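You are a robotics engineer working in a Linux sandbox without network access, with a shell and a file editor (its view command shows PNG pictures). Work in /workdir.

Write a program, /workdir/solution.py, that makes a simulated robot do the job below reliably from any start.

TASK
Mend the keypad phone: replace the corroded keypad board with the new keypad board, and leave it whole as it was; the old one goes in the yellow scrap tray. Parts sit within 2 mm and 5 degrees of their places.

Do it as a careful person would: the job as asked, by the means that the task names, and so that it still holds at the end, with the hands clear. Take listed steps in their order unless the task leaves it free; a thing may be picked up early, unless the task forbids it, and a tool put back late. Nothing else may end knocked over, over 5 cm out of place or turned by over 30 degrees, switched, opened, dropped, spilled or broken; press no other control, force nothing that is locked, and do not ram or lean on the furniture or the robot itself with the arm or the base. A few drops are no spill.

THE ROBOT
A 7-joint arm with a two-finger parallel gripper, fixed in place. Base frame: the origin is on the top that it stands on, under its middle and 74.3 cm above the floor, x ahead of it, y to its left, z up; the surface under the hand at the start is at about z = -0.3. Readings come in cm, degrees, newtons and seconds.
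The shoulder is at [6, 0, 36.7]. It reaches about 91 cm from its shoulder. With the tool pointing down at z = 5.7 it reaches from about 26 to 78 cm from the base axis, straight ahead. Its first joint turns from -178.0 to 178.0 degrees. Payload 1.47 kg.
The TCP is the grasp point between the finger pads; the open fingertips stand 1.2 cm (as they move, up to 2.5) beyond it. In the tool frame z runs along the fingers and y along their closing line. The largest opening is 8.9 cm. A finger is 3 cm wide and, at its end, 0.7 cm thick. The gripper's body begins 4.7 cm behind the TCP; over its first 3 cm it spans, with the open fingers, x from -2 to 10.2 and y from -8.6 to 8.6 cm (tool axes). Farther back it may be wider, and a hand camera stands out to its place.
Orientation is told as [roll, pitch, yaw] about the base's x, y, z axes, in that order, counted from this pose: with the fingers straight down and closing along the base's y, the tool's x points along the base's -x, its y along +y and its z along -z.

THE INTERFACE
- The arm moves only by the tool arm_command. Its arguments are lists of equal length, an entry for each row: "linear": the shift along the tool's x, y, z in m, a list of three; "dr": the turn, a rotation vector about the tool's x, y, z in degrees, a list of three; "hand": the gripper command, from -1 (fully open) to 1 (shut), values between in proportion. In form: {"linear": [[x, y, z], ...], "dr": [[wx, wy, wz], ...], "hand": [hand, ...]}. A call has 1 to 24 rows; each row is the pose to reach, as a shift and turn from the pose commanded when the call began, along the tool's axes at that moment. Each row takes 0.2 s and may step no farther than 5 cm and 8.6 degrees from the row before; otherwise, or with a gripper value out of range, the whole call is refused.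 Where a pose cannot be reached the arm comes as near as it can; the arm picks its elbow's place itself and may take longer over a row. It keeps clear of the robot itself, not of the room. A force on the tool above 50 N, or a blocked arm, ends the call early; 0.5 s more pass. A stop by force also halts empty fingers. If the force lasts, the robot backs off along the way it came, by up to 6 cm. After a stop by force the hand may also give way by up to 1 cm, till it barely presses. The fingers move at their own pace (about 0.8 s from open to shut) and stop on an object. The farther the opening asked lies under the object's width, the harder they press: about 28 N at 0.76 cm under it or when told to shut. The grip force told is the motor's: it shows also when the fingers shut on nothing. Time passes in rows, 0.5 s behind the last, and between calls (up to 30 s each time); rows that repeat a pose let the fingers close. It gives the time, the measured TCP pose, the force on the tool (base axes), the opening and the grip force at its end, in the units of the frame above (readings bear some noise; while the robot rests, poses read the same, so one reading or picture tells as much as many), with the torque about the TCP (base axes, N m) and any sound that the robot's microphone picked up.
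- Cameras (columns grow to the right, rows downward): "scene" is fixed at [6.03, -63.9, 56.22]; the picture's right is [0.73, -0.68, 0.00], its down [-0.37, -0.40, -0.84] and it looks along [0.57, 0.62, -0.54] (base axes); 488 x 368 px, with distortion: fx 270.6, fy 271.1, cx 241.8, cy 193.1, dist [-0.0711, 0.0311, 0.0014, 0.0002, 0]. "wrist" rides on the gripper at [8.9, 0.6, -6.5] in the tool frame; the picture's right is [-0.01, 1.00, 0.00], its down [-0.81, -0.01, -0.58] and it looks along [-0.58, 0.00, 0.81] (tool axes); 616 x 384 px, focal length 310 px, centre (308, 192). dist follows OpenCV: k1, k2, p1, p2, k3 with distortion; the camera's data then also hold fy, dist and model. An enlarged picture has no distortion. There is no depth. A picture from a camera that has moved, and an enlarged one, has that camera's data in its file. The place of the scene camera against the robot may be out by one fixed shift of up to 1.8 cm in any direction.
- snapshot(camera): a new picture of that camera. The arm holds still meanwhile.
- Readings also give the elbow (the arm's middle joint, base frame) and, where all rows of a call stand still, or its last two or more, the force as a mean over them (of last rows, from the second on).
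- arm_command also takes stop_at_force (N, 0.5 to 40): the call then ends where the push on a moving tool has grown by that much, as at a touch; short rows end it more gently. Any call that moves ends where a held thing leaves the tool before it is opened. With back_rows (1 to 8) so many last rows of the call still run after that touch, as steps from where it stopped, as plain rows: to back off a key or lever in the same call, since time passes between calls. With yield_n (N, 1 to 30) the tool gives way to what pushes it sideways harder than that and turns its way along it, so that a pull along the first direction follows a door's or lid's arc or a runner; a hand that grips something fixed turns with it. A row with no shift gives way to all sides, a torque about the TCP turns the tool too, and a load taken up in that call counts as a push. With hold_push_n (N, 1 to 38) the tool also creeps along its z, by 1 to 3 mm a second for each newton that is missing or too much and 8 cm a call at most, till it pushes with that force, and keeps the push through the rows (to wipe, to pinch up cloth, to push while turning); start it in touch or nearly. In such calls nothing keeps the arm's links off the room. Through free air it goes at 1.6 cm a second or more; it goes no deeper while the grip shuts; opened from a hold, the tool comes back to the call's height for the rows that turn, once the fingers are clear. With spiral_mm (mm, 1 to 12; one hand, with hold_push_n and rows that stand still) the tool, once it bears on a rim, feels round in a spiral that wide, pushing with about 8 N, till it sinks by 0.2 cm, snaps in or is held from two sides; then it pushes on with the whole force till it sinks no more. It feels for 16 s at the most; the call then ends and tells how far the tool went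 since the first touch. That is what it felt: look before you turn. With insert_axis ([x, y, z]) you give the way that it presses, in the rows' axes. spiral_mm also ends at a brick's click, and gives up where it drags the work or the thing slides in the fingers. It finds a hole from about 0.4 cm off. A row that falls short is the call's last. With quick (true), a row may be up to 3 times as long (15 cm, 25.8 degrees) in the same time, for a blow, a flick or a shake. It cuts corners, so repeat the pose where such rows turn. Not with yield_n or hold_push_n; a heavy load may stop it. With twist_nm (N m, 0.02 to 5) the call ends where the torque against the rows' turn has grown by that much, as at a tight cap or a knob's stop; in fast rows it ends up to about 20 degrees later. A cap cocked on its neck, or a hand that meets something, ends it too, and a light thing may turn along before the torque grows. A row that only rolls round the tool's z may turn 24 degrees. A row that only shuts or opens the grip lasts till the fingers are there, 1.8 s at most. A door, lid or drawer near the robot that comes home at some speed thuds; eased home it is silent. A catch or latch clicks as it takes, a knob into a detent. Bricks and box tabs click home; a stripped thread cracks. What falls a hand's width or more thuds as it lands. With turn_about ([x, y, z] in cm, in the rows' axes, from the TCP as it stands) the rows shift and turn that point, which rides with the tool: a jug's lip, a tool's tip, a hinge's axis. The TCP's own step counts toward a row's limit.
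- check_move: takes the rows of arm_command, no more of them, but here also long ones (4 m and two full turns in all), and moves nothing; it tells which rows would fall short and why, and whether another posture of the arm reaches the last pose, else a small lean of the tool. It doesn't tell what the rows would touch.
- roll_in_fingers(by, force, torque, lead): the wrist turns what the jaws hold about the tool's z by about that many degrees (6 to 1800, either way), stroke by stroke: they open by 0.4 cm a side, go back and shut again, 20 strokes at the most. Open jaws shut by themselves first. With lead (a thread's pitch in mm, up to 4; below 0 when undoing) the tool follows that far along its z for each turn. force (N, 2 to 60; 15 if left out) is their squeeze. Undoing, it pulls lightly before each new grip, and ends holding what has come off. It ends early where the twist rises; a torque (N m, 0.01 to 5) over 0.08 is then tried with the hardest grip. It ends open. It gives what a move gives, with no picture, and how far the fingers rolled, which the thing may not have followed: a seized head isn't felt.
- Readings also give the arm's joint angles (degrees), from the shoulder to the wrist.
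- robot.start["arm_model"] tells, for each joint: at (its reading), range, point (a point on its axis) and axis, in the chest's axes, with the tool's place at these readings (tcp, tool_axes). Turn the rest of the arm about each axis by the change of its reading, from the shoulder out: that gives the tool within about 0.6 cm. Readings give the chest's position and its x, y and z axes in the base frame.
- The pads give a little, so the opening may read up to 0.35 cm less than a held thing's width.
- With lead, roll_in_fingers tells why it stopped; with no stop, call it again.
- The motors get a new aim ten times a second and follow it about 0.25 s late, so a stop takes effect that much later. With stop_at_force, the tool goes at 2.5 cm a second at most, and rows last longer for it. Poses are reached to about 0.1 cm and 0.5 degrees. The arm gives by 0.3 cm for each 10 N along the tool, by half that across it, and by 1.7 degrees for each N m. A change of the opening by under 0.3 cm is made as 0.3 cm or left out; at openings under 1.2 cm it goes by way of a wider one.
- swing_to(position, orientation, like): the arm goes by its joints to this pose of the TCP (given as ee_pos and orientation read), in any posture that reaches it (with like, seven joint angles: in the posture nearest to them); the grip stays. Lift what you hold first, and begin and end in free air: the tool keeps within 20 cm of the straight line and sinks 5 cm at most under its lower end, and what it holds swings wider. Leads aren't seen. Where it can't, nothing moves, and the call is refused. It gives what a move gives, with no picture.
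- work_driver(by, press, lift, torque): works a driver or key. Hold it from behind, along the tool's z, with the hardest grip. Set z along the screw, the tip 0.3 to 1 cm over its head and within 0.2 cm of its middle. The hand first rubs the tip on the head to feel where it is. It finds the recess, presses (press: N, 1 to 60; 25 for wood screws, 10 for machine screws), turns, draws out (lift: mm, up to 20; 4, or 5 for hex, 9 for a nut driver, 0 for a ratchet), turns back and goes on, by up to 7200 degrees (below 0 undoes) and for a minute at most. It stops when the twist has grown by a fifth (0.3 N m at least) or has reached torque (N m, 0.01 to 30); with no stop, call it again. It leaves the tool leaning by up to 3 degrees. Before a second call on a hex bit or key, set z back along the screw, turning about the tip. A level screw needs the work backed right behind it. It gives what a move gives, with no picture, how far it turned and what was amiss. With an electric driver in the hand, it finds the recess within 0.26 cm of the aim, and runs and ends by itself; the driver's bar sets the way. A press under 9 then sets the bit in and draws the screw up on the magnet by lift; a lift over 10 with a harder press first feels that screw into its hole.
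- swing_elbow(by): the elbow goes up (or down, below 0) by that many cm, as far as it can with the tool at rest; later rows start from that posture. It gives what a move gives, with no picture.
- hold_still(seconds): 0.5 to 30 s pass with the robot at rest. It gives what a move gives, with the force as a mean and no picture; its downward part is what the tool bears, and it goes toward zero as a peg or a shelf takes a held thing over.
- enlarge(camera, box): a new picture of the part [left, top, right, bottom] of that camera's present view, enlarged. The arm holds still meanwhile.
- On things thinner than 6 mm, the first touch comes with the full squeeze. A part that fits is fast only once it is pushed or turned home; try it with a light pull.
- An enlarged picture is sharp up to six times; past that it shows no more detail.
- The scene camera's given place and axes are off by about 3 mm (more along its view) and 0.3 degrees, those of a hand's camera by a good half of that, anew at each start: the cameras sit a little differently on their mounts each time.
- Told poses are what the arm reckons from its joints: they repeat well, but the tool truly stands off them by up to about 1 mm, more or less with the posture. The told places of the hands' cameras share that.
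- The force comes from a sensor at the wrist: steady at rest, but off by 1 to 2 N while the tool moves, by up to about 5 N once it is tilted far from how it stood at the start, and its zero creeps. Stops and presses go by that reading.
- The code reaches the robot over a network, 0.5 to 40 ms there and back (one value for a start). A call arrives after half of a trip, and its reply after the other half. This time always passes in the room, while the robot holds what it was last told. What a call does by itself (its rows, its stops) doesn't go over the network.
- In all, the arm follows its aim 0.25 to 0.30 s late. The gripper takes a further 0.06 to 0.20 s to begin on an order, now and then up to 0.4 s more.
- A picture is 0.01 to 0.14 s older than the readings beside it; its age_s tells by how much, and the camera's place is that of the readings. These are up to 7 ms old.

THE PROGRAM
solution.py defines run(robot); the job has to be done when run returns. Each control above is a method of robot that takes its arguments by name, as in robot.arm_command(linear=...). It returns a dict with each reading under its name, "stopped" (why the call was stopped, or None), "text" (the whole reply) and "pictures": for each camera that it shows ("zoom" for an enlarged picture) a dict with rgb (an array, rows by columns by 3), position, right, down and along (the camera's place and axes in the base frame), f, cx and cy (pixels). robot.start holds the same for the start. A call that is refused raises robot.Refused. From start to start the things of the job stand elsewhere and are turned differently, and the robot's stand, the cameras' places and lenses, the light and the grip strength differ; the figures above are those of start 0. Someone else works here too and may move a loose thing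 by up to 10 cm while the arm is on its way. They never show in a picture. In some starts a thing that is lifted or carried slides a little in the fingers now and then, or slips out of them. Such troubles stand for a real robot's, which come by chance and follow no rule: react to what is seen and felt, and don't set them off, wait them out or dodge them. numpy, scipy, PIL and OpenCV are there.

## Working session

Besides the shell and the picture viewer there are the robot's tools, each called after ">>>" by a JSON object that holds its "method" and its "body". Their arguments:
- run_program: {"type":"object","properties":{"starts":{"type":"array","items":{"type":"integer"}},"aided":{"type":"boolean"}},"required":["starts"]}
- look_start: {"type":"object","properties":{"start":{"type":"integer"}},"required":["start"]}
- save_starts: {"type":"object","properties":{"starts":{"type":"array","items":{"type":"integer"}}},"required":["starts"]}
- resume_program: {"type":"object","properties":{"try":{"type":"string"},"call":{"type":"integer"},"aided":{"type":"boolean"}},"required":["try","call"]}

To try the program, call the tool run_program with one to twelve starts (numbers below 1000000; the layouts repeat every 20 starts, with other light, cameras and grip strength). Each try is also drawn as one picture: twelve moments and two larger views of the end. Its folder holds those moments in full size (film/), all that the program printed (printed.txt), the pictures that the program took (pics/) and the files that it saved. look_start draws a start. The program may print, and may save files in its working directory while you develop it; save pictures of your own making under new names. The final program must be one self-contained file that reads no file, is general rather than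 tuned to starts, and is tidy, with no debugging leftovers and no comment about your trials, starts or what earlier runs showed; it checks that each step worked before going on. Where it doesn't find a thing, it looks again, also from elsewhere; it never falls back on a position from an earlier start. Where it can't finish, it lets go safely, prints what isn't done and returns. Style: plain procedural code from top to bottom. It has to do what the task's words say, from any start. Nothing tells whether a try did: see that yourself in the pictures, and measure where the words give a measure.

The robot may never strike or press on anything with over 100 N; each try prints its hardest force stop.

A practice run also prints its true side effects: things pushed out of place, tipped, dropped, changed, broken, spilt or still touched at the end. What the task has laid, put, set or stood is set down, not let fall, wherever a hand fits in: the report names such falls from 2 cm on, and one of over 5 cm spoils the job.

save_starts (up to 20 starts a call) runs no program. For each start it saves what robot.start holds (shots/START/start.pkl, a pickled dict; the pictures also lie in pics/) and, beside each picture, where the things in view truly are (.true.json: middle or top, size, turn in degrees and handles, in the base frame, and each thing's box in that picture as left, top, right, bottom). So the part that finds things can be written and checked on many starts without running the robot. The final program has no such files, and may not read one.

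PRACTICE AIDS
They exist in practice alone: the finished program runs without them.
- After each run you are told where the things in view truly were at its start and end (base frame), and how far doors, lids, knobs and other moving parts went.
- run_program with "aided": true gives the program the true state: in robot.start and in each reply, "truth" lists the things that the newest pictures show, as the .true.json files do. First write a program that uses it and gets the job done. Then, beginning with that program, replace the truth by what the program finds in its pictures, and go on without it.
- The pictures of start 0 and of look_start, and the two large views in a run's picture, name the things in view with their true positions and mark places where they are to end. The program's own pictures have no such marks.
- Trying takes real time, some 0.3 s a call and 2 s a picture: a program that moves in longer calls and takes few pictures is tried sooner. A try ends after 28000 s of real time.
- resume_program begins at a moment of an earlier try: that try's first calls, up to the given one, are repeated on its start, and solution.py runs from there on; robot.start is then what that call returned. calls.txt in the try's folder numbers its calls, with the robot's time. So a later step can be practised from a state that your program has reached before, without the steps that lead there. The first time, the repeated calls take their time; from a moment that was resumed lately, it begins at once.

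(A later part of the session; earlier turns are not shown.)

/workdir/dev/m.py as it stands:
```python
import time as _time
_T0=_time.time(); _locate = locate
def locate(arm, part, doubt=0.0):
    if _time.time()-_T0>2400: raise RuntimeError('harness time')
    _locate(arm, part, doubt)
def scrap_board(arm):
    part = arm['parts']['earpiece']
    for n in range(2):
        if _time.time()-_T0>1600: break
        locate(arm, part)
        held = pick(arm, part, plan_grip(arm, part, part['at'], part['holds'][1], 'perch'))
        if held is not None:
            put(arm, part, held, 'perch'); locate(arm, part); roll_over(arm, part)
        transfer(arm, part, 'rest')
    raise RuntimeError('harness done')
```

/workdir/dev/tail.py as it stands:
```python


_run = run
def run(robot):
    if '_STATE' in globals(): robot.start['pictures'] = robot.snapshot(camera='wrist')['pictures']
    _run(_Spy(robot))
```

View /workdir/pics/m.png

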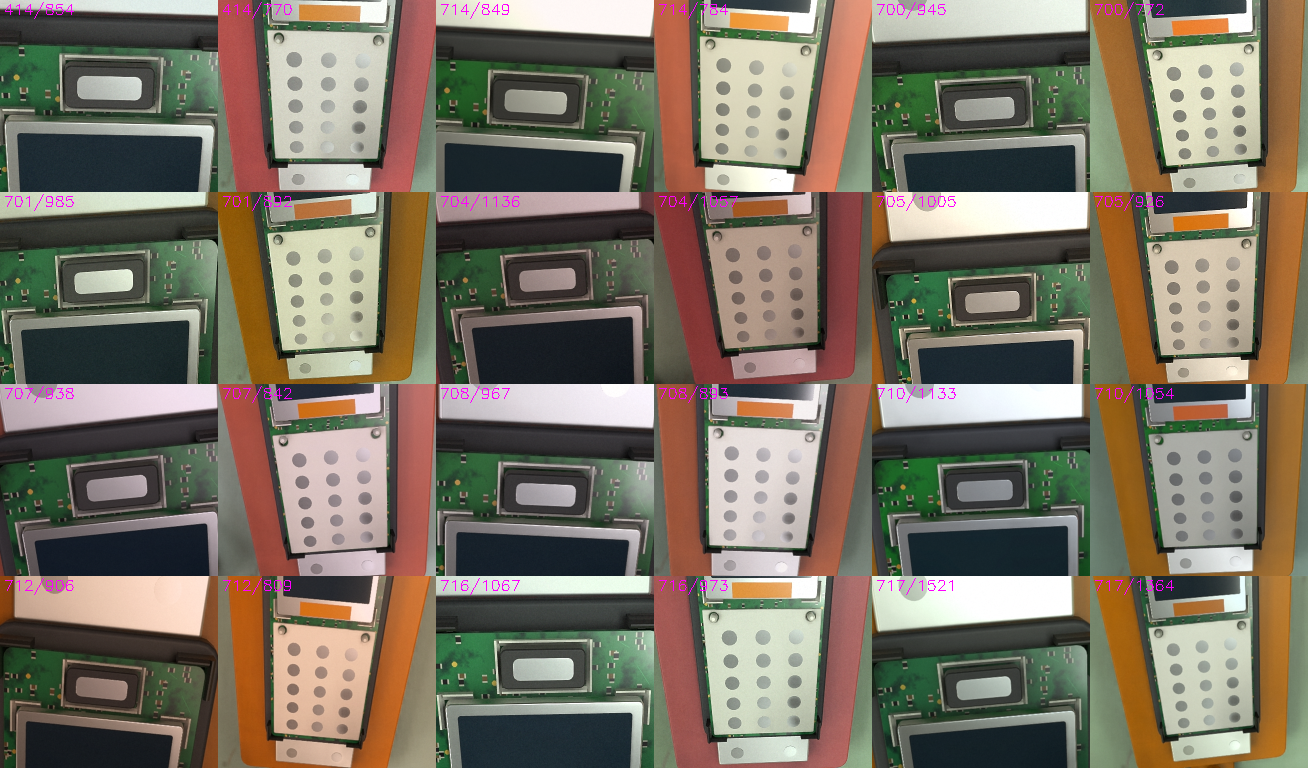

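```bash
cd /workdir && diff solution.py dev/final_v7.py && cat > dev/t41.py <<'E'
import sys,glob,cv2,numpy as np
d,a,b,step=sys.argv[1],int(sys.argv[2]),int(sys.argv[3]),int(sys.argv[4]); out=sys.argv[5] if len(sys.argv)>5 else 'm'
n=lambda f:int(f.split('/')[-1].split('_')[0])
fs=[f for f in sorted(glob.glob(f'/workdir/runs/{d}/pics/*.png'),key=n) if a<=n(f)<=b][::step]
T=[]
for f in fs:
    im=cv2.resize(cv2.imread(f),(216,135),interpolation=cv2.INTER_AREA); cv2.putText(im,str(n(f)),(3,14),0,.5,(255,0,255),1); T.append(im)
while len(T)%7: T.append(T[0]*0)
cv2.imwrite(f'/workdir/pics/{out}.png',np.vstack([np.hstack(T[k:k+7]) for k in range(0,len(T),7)])); print(len(fs))
E
python dev/t41.py 060_start717 780 1450 3 m; python dev/t41.py 060_start710 440 880 2 m2
```

```text
69
43
```

View /workdir/pics/m.png

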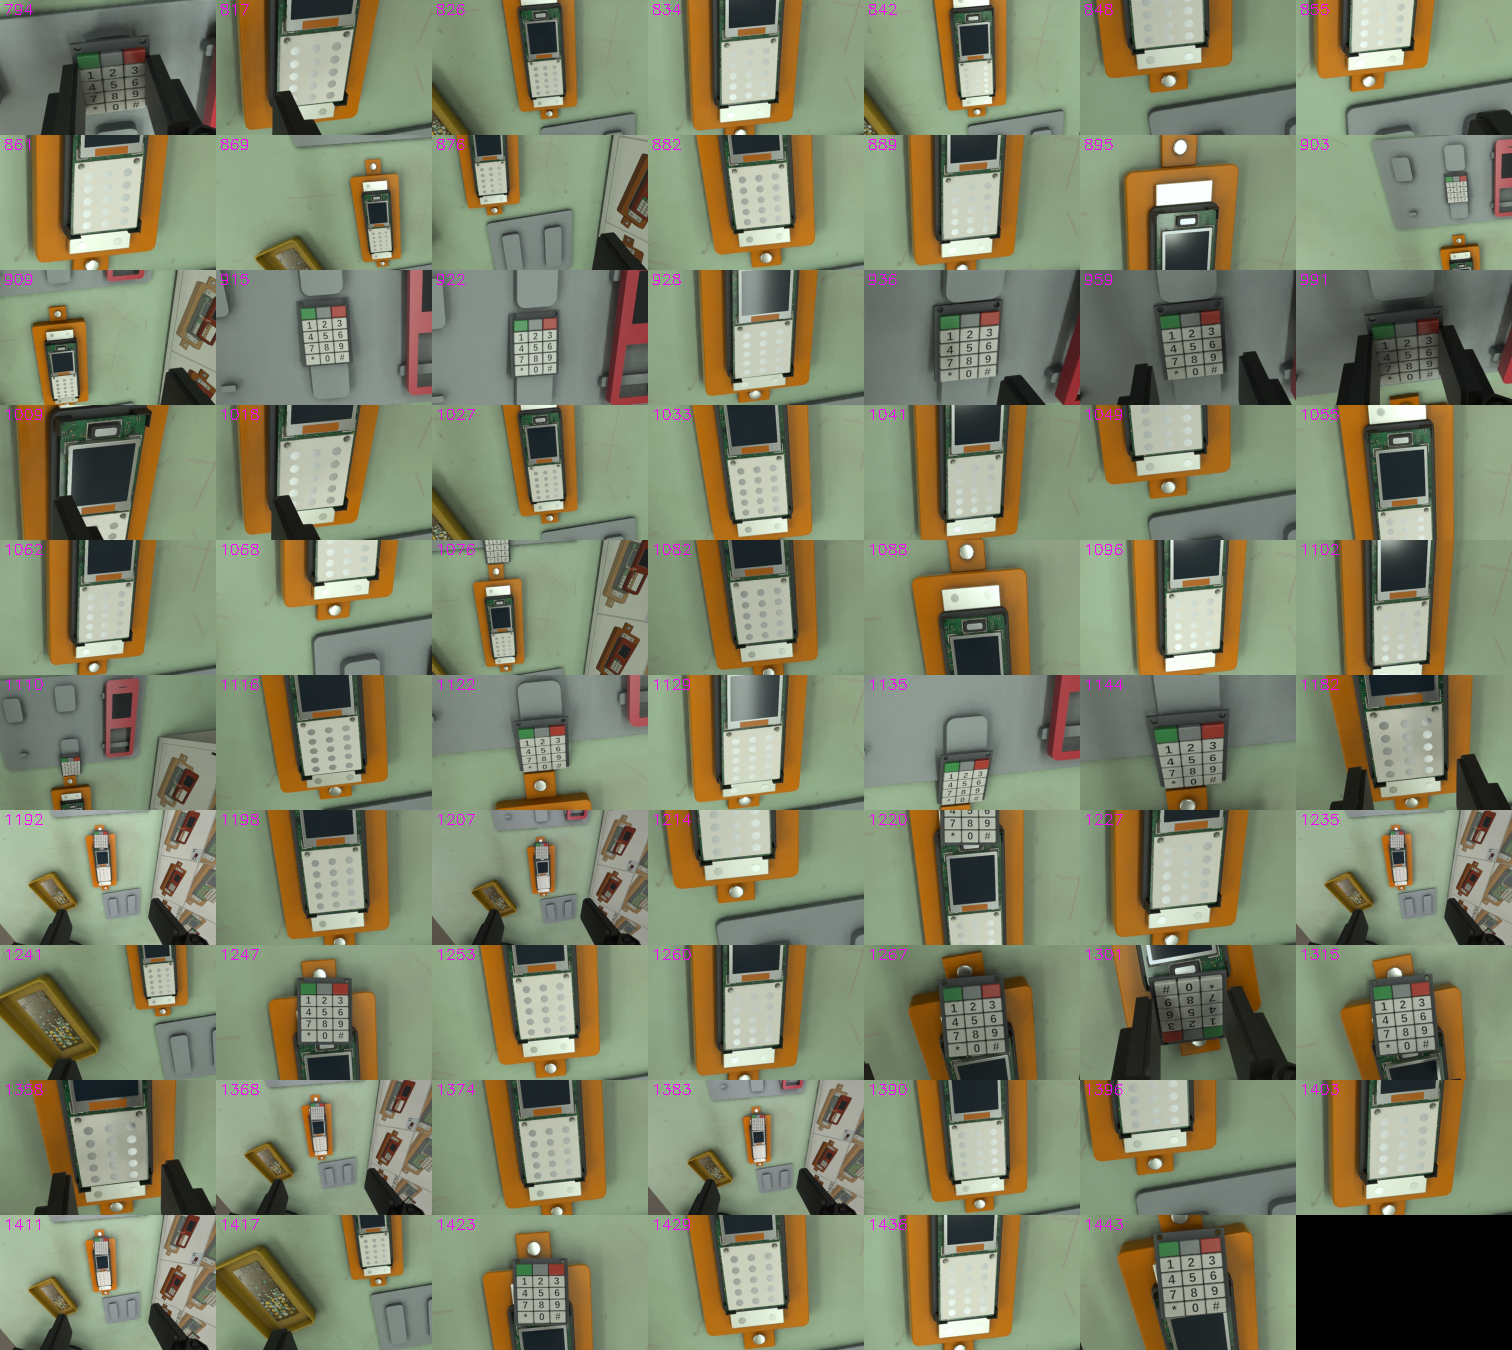

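View /workdir/pics/m2.png

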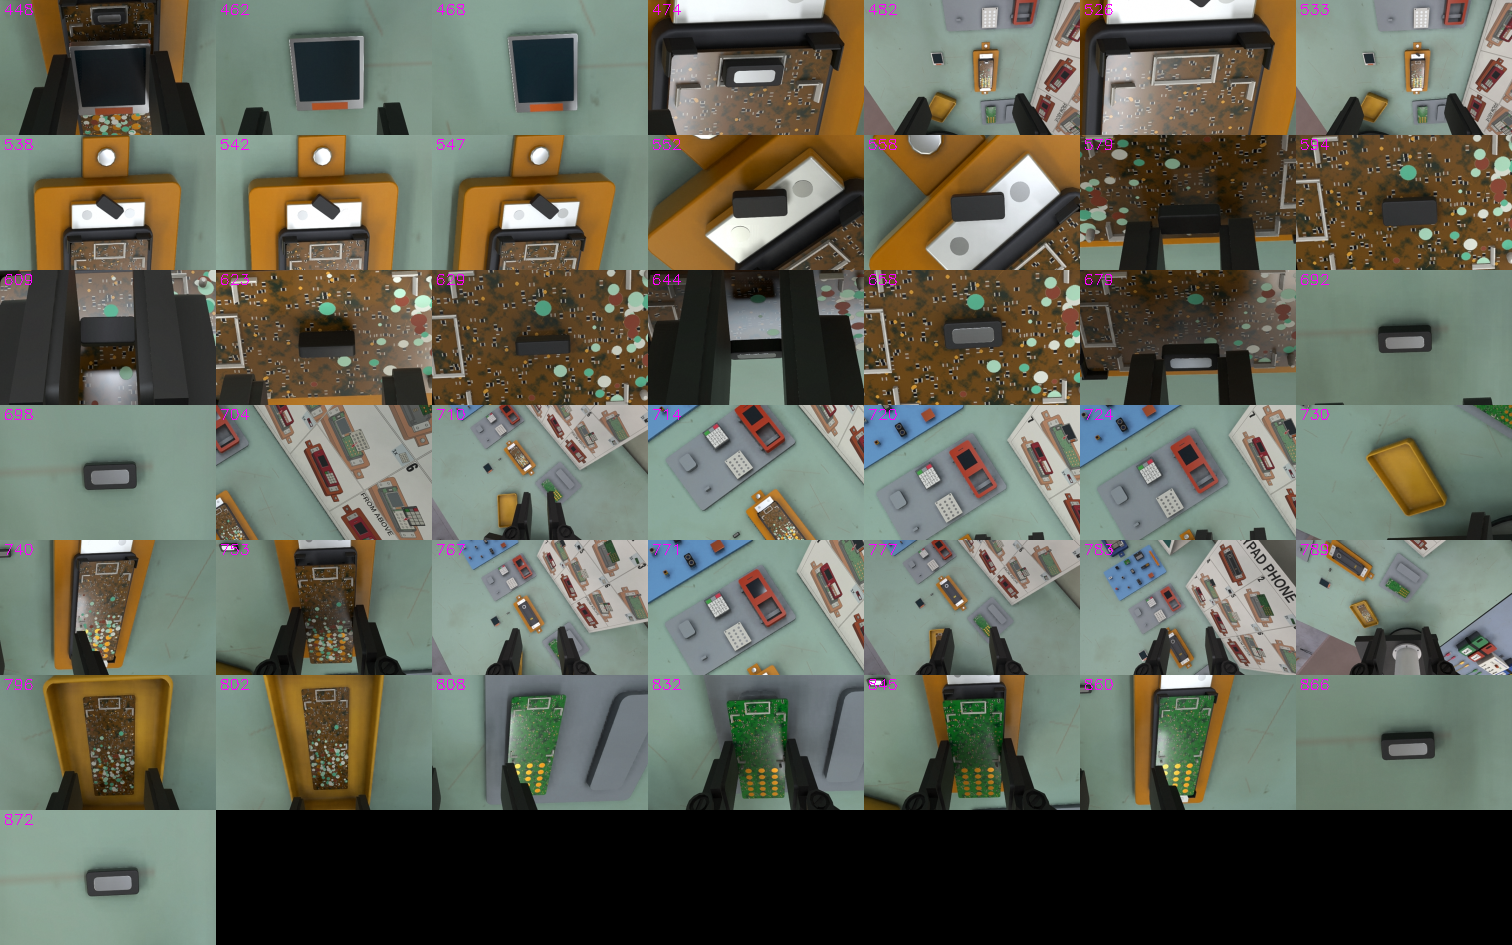

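```bash
cd /workdir && python - <<'E'
import glob
L=[l.split() for l in open('runs/060_start710/calls.txt') if l[0].isdigit()]
n=lambda f:int(f.split('/')[-1].split('_')[0])
ps=[n(f) for f in sorted(glob.glob('runs/060_start710/pics/*.png'),key=n) if n(f)>0]
it=iter(ps); prev=0; out=[]
for l in L:
    k,t,name=int(l[0]),float(l[1]),l[3]
    p=next(it) if name in('enlarge','snapshot') else ''
    if 440<=k<=670: out.append(f"{k}:{t-prev:.1f}{name[0]}"+(f" PIC{p}\n" if p else ''))
    prev=t
print(' '.join(out))
E
sed -n 1,80p src/g_find.py; cat dev/build.py
```

```text
440:1.0a 441:1.2a 442:1.1a 443:1.2a 444:2.5a 445:0.8a 446:1.1a 447:1.2a 448:1.1a 449:1.2a 450:1.2a 451:1.1a 452:1.2a 453:1.1a 454:1.2a 455:1.1a 456:1.2a 457:1.1a 458:1.2a 459:1.2a 460:1.1a 461:1.2a 462:1.1a 463:1.2a 464:1.1a 465:1.2a 466:1.1a 467:1.2a 468:1.1a 469:1.2a 470:1.1a 471:1.8a 472:1.4a 473:1.5a 474:1.8a 475:1.2a 476:1.0h 477:0.0e PIC523
 478:1.2a 479:1.0h 480:0.0e PIC526
 481:1.5a 482:1.1h 483:0.0e PIC529
 484:3.0a 485:2.1a 486:1.0h 487:0.0s PIC533
 488:1.0h 489:0.0e PIC535
 490:1.5h 491:0.0e PIC538
 492:1.0h 493:0.0e PIC540
 494:1.0h 495:0.0e PIC542
 496:1.4a 497:1.0h 498:0.0e PIC545
 499:1.0h 500:0.0e PIC547
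 501:1.0h 502:0.0e PIC549
 503:3.8a 504:1.0h 505:0.0e PIC552
 506:1.1a 507:1.0h 508:0.0e PIC555
 509:1.2a 510:1.0h 511:0.0e PIC558
 512:5.9a 513:4.0a 514:0.9a 515:2.2a 516:0.9a 517:1.2a 518:1.1a 519:2.6a 520:0.8a 521:1.1a 522:1.2a 523:1.7a 524:2.4a 525:1.0h 526:0.0e PIC574
 527:0.8a 528:3.0a 529:0.9a 530:1.0h 531:0.0e PIC579
 532:1.0a 533:1.2a 534:1.1a 535:1.8a 536:1.0h 537:1.6a 538:1.8a 539:5.3a 540:4.0a 541:1.0h 542:0.0e PIC590
 543:1.2a 544:1.0h 545:0.0e PIC594
 546:0.9a 547:1.0h 548:0.0e PIC597
 549:4.4a 550:0.7a 551:1.4a 552:0.9a 553:1.2a 554:2.6a 555:0.7a 556:1.2a 557:1.5a 558:2.4a 559:1.0h 560:0.0e PIC609
 561:4.2a 562:1.0h 563:0.0e PIC612
 564:1.0a 565:1.4a 566:1.0h 567:1.3a 568:1.4a 569:1.5a 570:1.8a 571:1.3a 572:1.0h 573:0.1e PIC623
 574:1.1a 575:1.0h 576:0.0e PIC626
 577:1.0a 578:1.0h 579:0.0e PIC629
 580:4.1a 581:0.8a 582:1.3a 583:1.0a 584:2.5a 585:0.8a 586:1.1a 587:1.2a 588:1.7a 589:2.4a 590:1.0h 591:0.0e PIC641
 592:4.3a 593:1.0h 594:0.0e PIC644
 595:1.0a 596:1.3a 597:1.0h 598:1.4a 599:1.3a 600:1.6a 601:1.7a 602:1.3a 603:1.0h 604:0.0e PIC655
 605:1.2a 606:1.0h 607:0.0e PIC658
 608:1.0a 609:1.0h 610:0.0e PIC661
 611:1.7a 612:1.4a 613:0.9a 614:2.6a 615:0.7a 616:1.2a 617:1.2a 618:1.1a 619:1.2a 620:1.1a 621:1.2a 622:1.1a 623:1.2a 624:1.1a 625:1.8a 626:2.4a 627:1.0h 628:0.0e PIC679
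 629:4.6a 630:1.5a 631:1.0h 632:0.0e PIC683
 633:1.0a 634:1.7a 635:1.0h 636:1.8a 637:1.8a 638:1.7a 639:1.0h 640:0.0e PIC692
 641:1.1a 642:1.0h 643:0.0e PIC695
 644:1.6a 645:1.0h 646:0.0e PIC698
 647:4.5a 648:1.5s 649:1.0h 650:0.0s PIC702
 651:1.8h 652:0.0e PIC704
 653:1.1h 654:0.1e PIC706
 655:1.0a 656:1.4s 657:1.0h 658:0.0s PIC710
 659:1.8h 660:0.0e PIC712
 661:1.2h 662:0.0e PIC714
 663:1.1a 664:2.0s 665:1.0h 666:0.0s PIC718
 667:1.9h 668:0.0e PIC720
 669:1.1h 670:0.0e PIC722



# ---------------------------------------------------------------- finding things

def corners(frame, size, margin=0.0):
    return apply(frame, [(x * (size[0] / 2 + margin), y * (size[1] / 2 + margin), z * size[2])
                         for x in (-1, 1) for y in (-1, 1) for z in (0, 1)])


def extent(model):
    return np.abs(model[:, :3]).max(0) * [2, 2, 1]


def best_matches(view, models, guesses, reach, arc, cell, count=1):
    found = [(score, frame, model) for model in models for guess in guesses
             for score, frame in search(view, model, guess, reach, arc, cell, count)]
    return sorted(found, key=lambda match: -match[0])


def hunt(arm, name, models, guess, arc, least):
    """Search from high above, from one lookout after another; gives the pose and its model."""
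    lookouts = [pose(SHOULDER_X, yaw=angle) @ pose(radius, 0, LOOKOUT_Z, 180, pitch)
                for angle, radius, pitch in LOOKOUTS]
    for lookout in lookouts:
        if np.abs(lookout - arm["aim"]).max() > 1:
            glide(arm, raised(arm["aim"], LOOKOUT_Z + 3 - arm["aim"][2, 3]))
            swing(arm, lookout)
        view = look(arm)
        under = pose(*view["camera"][:2, 3], guess[2, 3], angles(guess)[0])
        middling = models[len(models) // 2]
        for _, frame in search(view, middling, under, 32, arc, 0.25, 3):
            if "phone" in arm and np.linalg.norm((frame - arm["phone"])[:2, 3]) < 6:
                continue
            close = look(arm, corners(frame, extent(middling), 2.5))
            score, frame, model = best_matches(close, models, [frame], 1.2, 5, 0.08)[0]
            log('hunt', name, round(_, 2), round(score, 2), P(frame)[:4]) #D
            if score > least:
                return frame, model
    raise RuntimeError(f"the {name} was not found")


def facing(*frames):
    """No turn, or a half turn of the hand where the wrist's range calls for it at these poses."""
    return min(pose(), pose(yaw=180),
               key=lambda turn: max(162, *(abs(wrist_angle(frame @ turn)) for frame in frames)))


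def camera_outward(frame):
    """The pose, turned by half where that brings the hand's camera to the far side."""
    return min(frame, frame @ pose(yaw=180), key=lambda hand: abs(wrist_angle(hand)))


def awkward(arm):
    """Whether the elbow has sunk or the wrist has flipped, as a leaning grip may leave them."""
    _, _, upper_arm, _, forearm, wrist, _ = arm["reading"]["joint angles"]
    return tilt(arm["aim"]) < 15 and (abs(upper_arm) > 45 or abs(forearm) > 100 or wrist < -25)


def travel(arm, target, step=3.0, cruise=CRUISE):
    """Go up, across and carefully down to a pose; tells whether it was reached."""
    phone = arm["phone"]
    if awkward(arm) and not arm["load"]:
        log('UNWIND', arm['reading']['joint angles']) #D
        glide(arm, level(arm["aim"], LOOKOUT_Z))
    if arm["aim"][2, 3] > phone[2, 3] + 22:
        above = pose(*phone[:2, 3], arm["aim"][2, 3], bearing(phone) + 180)
        swing(arm, above)
        glide(arm, level(above, phone[2, 3] + 14))
    if np.linalg.norm((target - arm["aim"])[:2, 3]) > 1 or tilt(relative(arm["aim"], target)) > 15:
        here, there = (raised(end, max(0, phone[2, 3] + cruise - end[2, 3]))
                       for end in (arm["aim"], target))
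        risen = distance(here, arm["aim"]) < 0.01 or glide(arm, here, step)
        if (arm["load"] and not risen) or not glide(arm, there, step):
            return False
    return np.abs(target - arm["aim"]).max() < 0.01 or glide(arm, target, 0.8, stop_at_force=6)


def find_phone(arm):
    """Find the phone, and learn from it the size of the parts and how the camera is mounted."""
    sizes = [scaled(shell_model(), size) for size in np.linspace(0.91, 1.09, 7)]
"""build.py final | dev | exp [state.pkl]   (exp appends dev/m.py; state is embedded as _STATE)"""
import sys,glob,re,base64
mode=sys.argv[1]
src=''.join(open(f).read() for f in sorted(glob.glob('/workdir/src/*.py')))
if mode=='final':
    src=''.join(l for l in src.splitlines(True) if not l.rstrip().endswith('#D'))
else:
    src+=open('/workdir/dev/wrap.py').read()
    if len(sys.argv)>2: src+=f"\nimport base64\n_STATE=_pickle.loads(base64.b64decode({base64.b64encode(open(sys.argv[2],'rb').read())!r}))\n"
    if mode=='exp': src+=open('/workdir/dev/m.py').read()
    src+=open('/workdir/dev/tail.py').read()
compile(src,'solution.py','exec')
open('/workdir/solution.py','w').write(src)
```

```bash
cd /workdir && printf 'def run(robot):\n    print(robot.start["text"])\n    robot.enlarge(camera="wrist", box=[200,200,416,335])\n' > solution.py
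```

```text
(no output)
```

>>> {"method": "resume_program", "body": {"try": "060_start710", "call": 471}}

```text
start 710: the program ran to its end; ended at 605 s after 1 calls; force stops 1, the hardest at 55 N; side effects: the hand isn't clear of kp old board; picture: runs/061_start710/film.png
truly, at the start (base frame, cm): new keypad board middle [32.6, 2.7, 0.7], turned -127.0 degrees; rubber keymat middle [41.6, 17.4, 1.9], turned -130.0 degrees; red front shell middle [43.2, 19.3, 1.6], turned -130.0 degrees; yellow scrap tray top [20.7, 18.7, -0.4], turned -162.0 degrees; yellow scrap tray middle [20.7, 18.7, 0.3], turned -162.0 degrees; spare parts mat middle [56.1, 33.3, -0.2], turned -130.0 degrees; circuit board mat middle [35.5, 0.5, -0.1], turned -127.0 degrees; keypad phone leaflet middle [63.5, 2.7, 12.1], turned -129.0 degrees; camera bezel middle [64.7, 44.3, 0.6], turned -130.0 degrees; vibration motor middle [58.7, 52.7, 0.7], turned -130.0 degrees
truly, at the end (base frame, cm): new keypad board middle [32.6, 2.7, 0.7], turned -127.0 degrees; oblong earpiece middle [47.3, 24.3, 1.2], turned 11.0 degrees; small display middle [35.6, 32.1, -0.6], turned -130.0 degrees; white dome sheet middle [53.4, 30.6, 0.4], turned -130.0 degrees; rubber keymat middle [58.0, 36.3, 0.6], turned -129.0 degrees; red front shell middle [61.6, 28.5, 0.8], turned -130.0 degrees; corroded keypad board middle [43.2, 19.3, 1.7], turned -130.0 degrees; yellow scrap tray top [20.7, 18.7, -0.4], turned -162.0 degrees; spare parts mat middle [56.1, 33.3, -0.2], turned -130.0 degrees; circuit board mat middle [35.5, 0.5, -0.1], turned -127.0 degrees; yellow scrap tray middle [20.7, 18.7, 0.3], turned -162.0 degrees; keypad phone leaflet middle [63.5, 2.7,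 12.1], turned -129.0 degrees; narrow cover plate middle [72.2, 44.2, 0.6], turned -130.0 degrees; small parts mat middle [68.5, 48.4, -0.1], turned -130.0 degrees; link ribbon middle [76.8, 41.5, 0.7], turned -130.0 degrees; charging board middle [71.7, 52.8, 0.7], turned -130.0 degrees
t: 605.4
ee_pos: [45.52, 21.98, 4.61]
orientation: [0.1, -10.8, -130.3]
ft_force: [-0.8, 0.6, 0.6]
mean force: [-0.89, -0.07, 0.96]
torque: [-0.04, -0.13, 0.04]
finger_gap: 1.12
grasp_force: 0.0
joint angles: [37.3, 34.1, -6.8, 121.4, 0.6, 34.9, -19.0]
elbow: [22.91, 12.11, 57.99]
joints allow a turn about the tool's z of: [230.0, -200.0]
chest position: [0.0, 0.0, 36.7]
chest axes: [[1.0, 0.0, 0.0], [0.0, 1.0, 0.0], [0.0, 0.0, 1.0]]
stops so far: 1, the hardest at 55 N
stopped in row 4: the force on the tool passed its limit at 55 N (the readings are from after the stop); the commanded pose is now the measured one
```

```bash
cd /workdir && cp dev/final_v7.py solution.py && python dev/build.py final && diff solution.py dev/final_v7.py && echo restored; grep -l "passed its" runs/*/log.txt; grep -h -B3 -A3 "passed its" runs/0[45]*/log.txt | cut -c1-200 | head -80; ls runs/061_start710/pics | tail -4
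```

```text
restored
runs/045_start8/log.txt
runs/048_start2/log.txt
runs/048_start4/log.txt
runs/049_start2/log.txt
runs/054_start305/log.txt
runs/056_start312/log.txt
[533|27]   measure old board 1 [-0.044 -0.029  0.     0.054] 0.83 free [-0.04  -0.029 -0.002  0.042 -0.123  0.067] 0.83 bow 0.0
[537|27]    top 0.023
[545|27]    miss [ 0.018 -0.013 -0.017  0.098  0.1    0.026] [39.8, 36.4, -25.5, 135.6, -69.8, -10.9, -91.1]
[546|27] STOPPED [45.81, 16.43, 2.74] [0.0, -15.2, 2.3] F [-0.3, 0.9, 4.9] gap 3.32 grip 0.2 ['stopped in row 4: the force on the tool passed its']
[547|27] grip 0.150 0.058 [45.87, 16.37, 2.58] [-0.1, -15.1, 2.3] F [-0.4, -0.6, 8.0] gap 3.32 grip 0.7 []
[547|27]   PICK FAILED old board bite 
[551|28] EXP grip 3.4 0.55 -15 -0.01 0.25 False [44.5, 15.7, -0.1] 2.0 0 [-0.4, 0.1]
--
[1741|485] TRANSFER earpiece rest 1 [ 2.802  1.669 -0.097 24.342 29.348 13.857] False
[1741|485] DRAG earpiece [  51.87    22.334    0.139 -140.925    0.       0.   ]
[1746|485] dragged [50.49, 21.22, 2.72] [0.3, -8.0, -140.2] F [21.4, 17.0, -3.2] gap 0.33 grip 0.0 []
[1747|485] STOPPED [50.45, 21.25, 2.85] [0.2, -6.8, -139.9] F [0.0, -1.0, 0.2] gap 0.33 grip 0.0 ['stopped in row 6: the force on the tool passed its']
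[1756|488]   measure earpiece 3 [-0.073  0.419 -0.247 -8.104] 0.11 free [  0.311   0.196  -0.277 -16.217   0.868   1.698] 0.13 bow 0.0
[1756|488]   measure earpiece 3 [ -0.243   0.399  -0.126 -11.211] 0.16 free [ -0.225   0.423  -0.253 -17.599   0.51   -0.981] 0.16 bow 0.0
[1756|488]   measure earpiece 3 [ 0.803 -0.761  0.055 -3.246] 0.19 free [ 0.891 -0.774 -0.051 10.62   0.317 -0.529] 0.2 bow 0.0
--
[2851|870] TRANSFER earpiece rest 12 [ 3.12   1.708 -0.732  9.    -0.     0.   ] False
[2851|870] DRAG earpiece [  51.81    22.218   -0.069 -138.551    0.       0.   ]
[2856|870] dragged [50.57, 21.16, 2.74] [0.0, -7.8, -138.1] F [22.6, 17.7, -4.6] gap 0.21 grip 0.2 []
[2857|870] STOPPED [50.54, 21.14, 2.79] [0.1, -6.6, -138.0] F [1.5, -0.8, -0.4] gap 0.21 grip 0.2 ['stopped in row 6: the force on the tool passed its']
[2866|873]   measure earpiece 3 [ 0.757 -0.568 -0.06  -9.067] 0.21 free [ 0.764 -0.568 -0.07  -9.07  -1.025  0.126] 0.21 bow 0.0
[2866|873]   measure earpiece 3 [ 0.75  -0.739 -0.088 -8.904] 0.31 free [ 0.757 -0.695 -0.089 -8.889  0.146  0.458] 0.3 bow 0.0
[2866|873]   measure earpiece 3 [-0.82   0.793  0.281 -4.708] 0.17 free [-0.819  0.833  0.286 -4.932  0.959 -0.341] 0.18 bow 0.0
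--
[578|99]    TRUE oblong earpiece [41.2, 24.8, 2.2] [0.6, 1.3, 0.3] -1.0 0 [2.0, 2.3]
[578|99] TRANSFER earpiece rest 0 [10.636  3.834  2.092  0.293  0.    -0.   ] False
[590|99]    miss [ 0.02   0.004 -0.005  0.07  -0.1    0.114] [59.3, 43.1, -29.7, 110.9, -147.2, -24.4, 9.7]
[591|99] STOPPED [41.84, 24.81, 5.04] [0.0, -11.0, -0.6] F [0.3, 1.1, -0.3] gap 1.12 grip 0.2 ['stopped in row 2: the force on the tool passed its']
[592|99] grip 0.217 0.059 [41.84, 24.82, 5.06] [0.1, -11.0, -0.6] F [0.2, 1.1, 0.0] gap 1.12 grip 0.0 []
[592|99]   PICK FAILED earpiece  
[603|102]   measure earpiece 3 [ 0.215 -0.073  0.041 -2.758] 0.77 free [ 0.207 -0.076  0.044 -3.23   1.409 -0.622] 0.78 bow 0.0
--
[926|207] TRANSFER earpiece seat 1 [ -1.207  -9.844  -2.674 -69.933   0.     -0.   ] False
[926|207]    clearances [np.float64(-0.02), np.float64(0.13), np.float64(-0.21), np.float64(-0.21)]
[934|207]    miss [-0.008 -0.069  0.05   0.025 -0.2    0.205] [32.2, 34.1, 0.3, 127.6, 22.5, 25.6, 39.9]
[935|207] STOPPED [41.94, 24.54, 2.65] [0.1, -11.1, 151.6] F [0.1, -0.8, 1.8] gap 0.84 grip 0.0 ['stopped in row 3: the force on the tool passed its']
[936|207] grip 0.645 0.137 [41.95, 24.64, 2.62] [0.0, -11.0, 151.6] F [-0.2, -1.6, 4.6] gap 0.84 grip 0.1 []
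[936|207]   PICK FAILED earpiece  
[947|210]   measure earpiece 3 [ 0.161 -0.247  0.027 -7.035] 0.71 free [ 0.179 -0.253  0.041 -8.447 -4.148 -0.495] 0.77 bow 0.0
--
[1677|426] TRANSFER earpiece seat 6 [  -7.973    1.355   -2.353 -173.749   -0.       0.   ] False
[1677|426]    clearances [np.float64(-0.71), np.float64(-0.03), np.float64(-1.0), np.float64(-1.0), np.float64(-1.0), np.float64(-1.0), np.float64(-0.81), np.float64(-0.03)]
[1677|426] DRAG earpiece [  58.872   27.451    0.417 -105.       0.       0.   ]
[1683|426] STOPPED [58.72, 26.56, 3.22] [0.0, -10.5, -105.4] F [1.3, -0.6, 0.5] gap 0.0 grip 20.5 ['stopped in row 4: the force on the tool passed its']
[1683|426] dragged [58.72, 26.56, 3.22] [0.0, -10.5, -105.4] F [1.3, -0.6, 0.5] gap 0.0 grip 20.5 ['stopped in row 4: the force on the tool passed its']
[1686|426] dragged [58.42, 26.02, 2.46] [0.0, -10.6, -105.3] F [1.1, 1.7, 2.6] gap 0.0 grip 20.5 []
[1689|426] dragged [58.36, 25.53, 2.44] [0.0, -10.6, -105.3] F [0.9, 1.9, 3.5] gap 0.0 grip 20.4 []
[1692|426] dragged [58.14, 24.88, 2.45] [0.0, -10.6, -105.3] F [1.4, 1.6, 2.8] gap 0.0 grip 20.2 []
--
[567|166]    TRUE small display [55.5, 13.9, 2.4] [4.0, 3.2, 0.3] -136.0 0 [2.2, 2.6]
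[567|166] TRANSFER display rest 0 [ 3.181 14.009  2.376  0.011  0.     0.   ] False
[590|166]    miss [-0.009 -0.017  0.013  0.035  0.1    0.2  ] [35.1, 39.3, -18.5, 116.3, 25.0, 28.0, -46.0]
[591|166] STOPPED [55.61, 13.78, 4.94] [-0.1, 0.2, -135.9] F [0.5, 0.1, 3.1] gap 2.96 grip 0.0 ['stopped in row 2: the force on the tool passed its']
[592|166] grip 0.204 0.183 [55.54, 13.8, 4.89] [-0.1, 0.3, -135.9] F [1.4, 0.5, 4.4] gap 3.0 grip 0.8 []
[592|166]   PICK FAILED display  
[603|169]   measure display 3 [-0.02  -0.028  0.028 -0.001] 0.87 free [-0.02  -0.028  0.029  0.024  0.172  0.021] 0.88 bow 0.0
519_zoom.json
519_zoom.png
```

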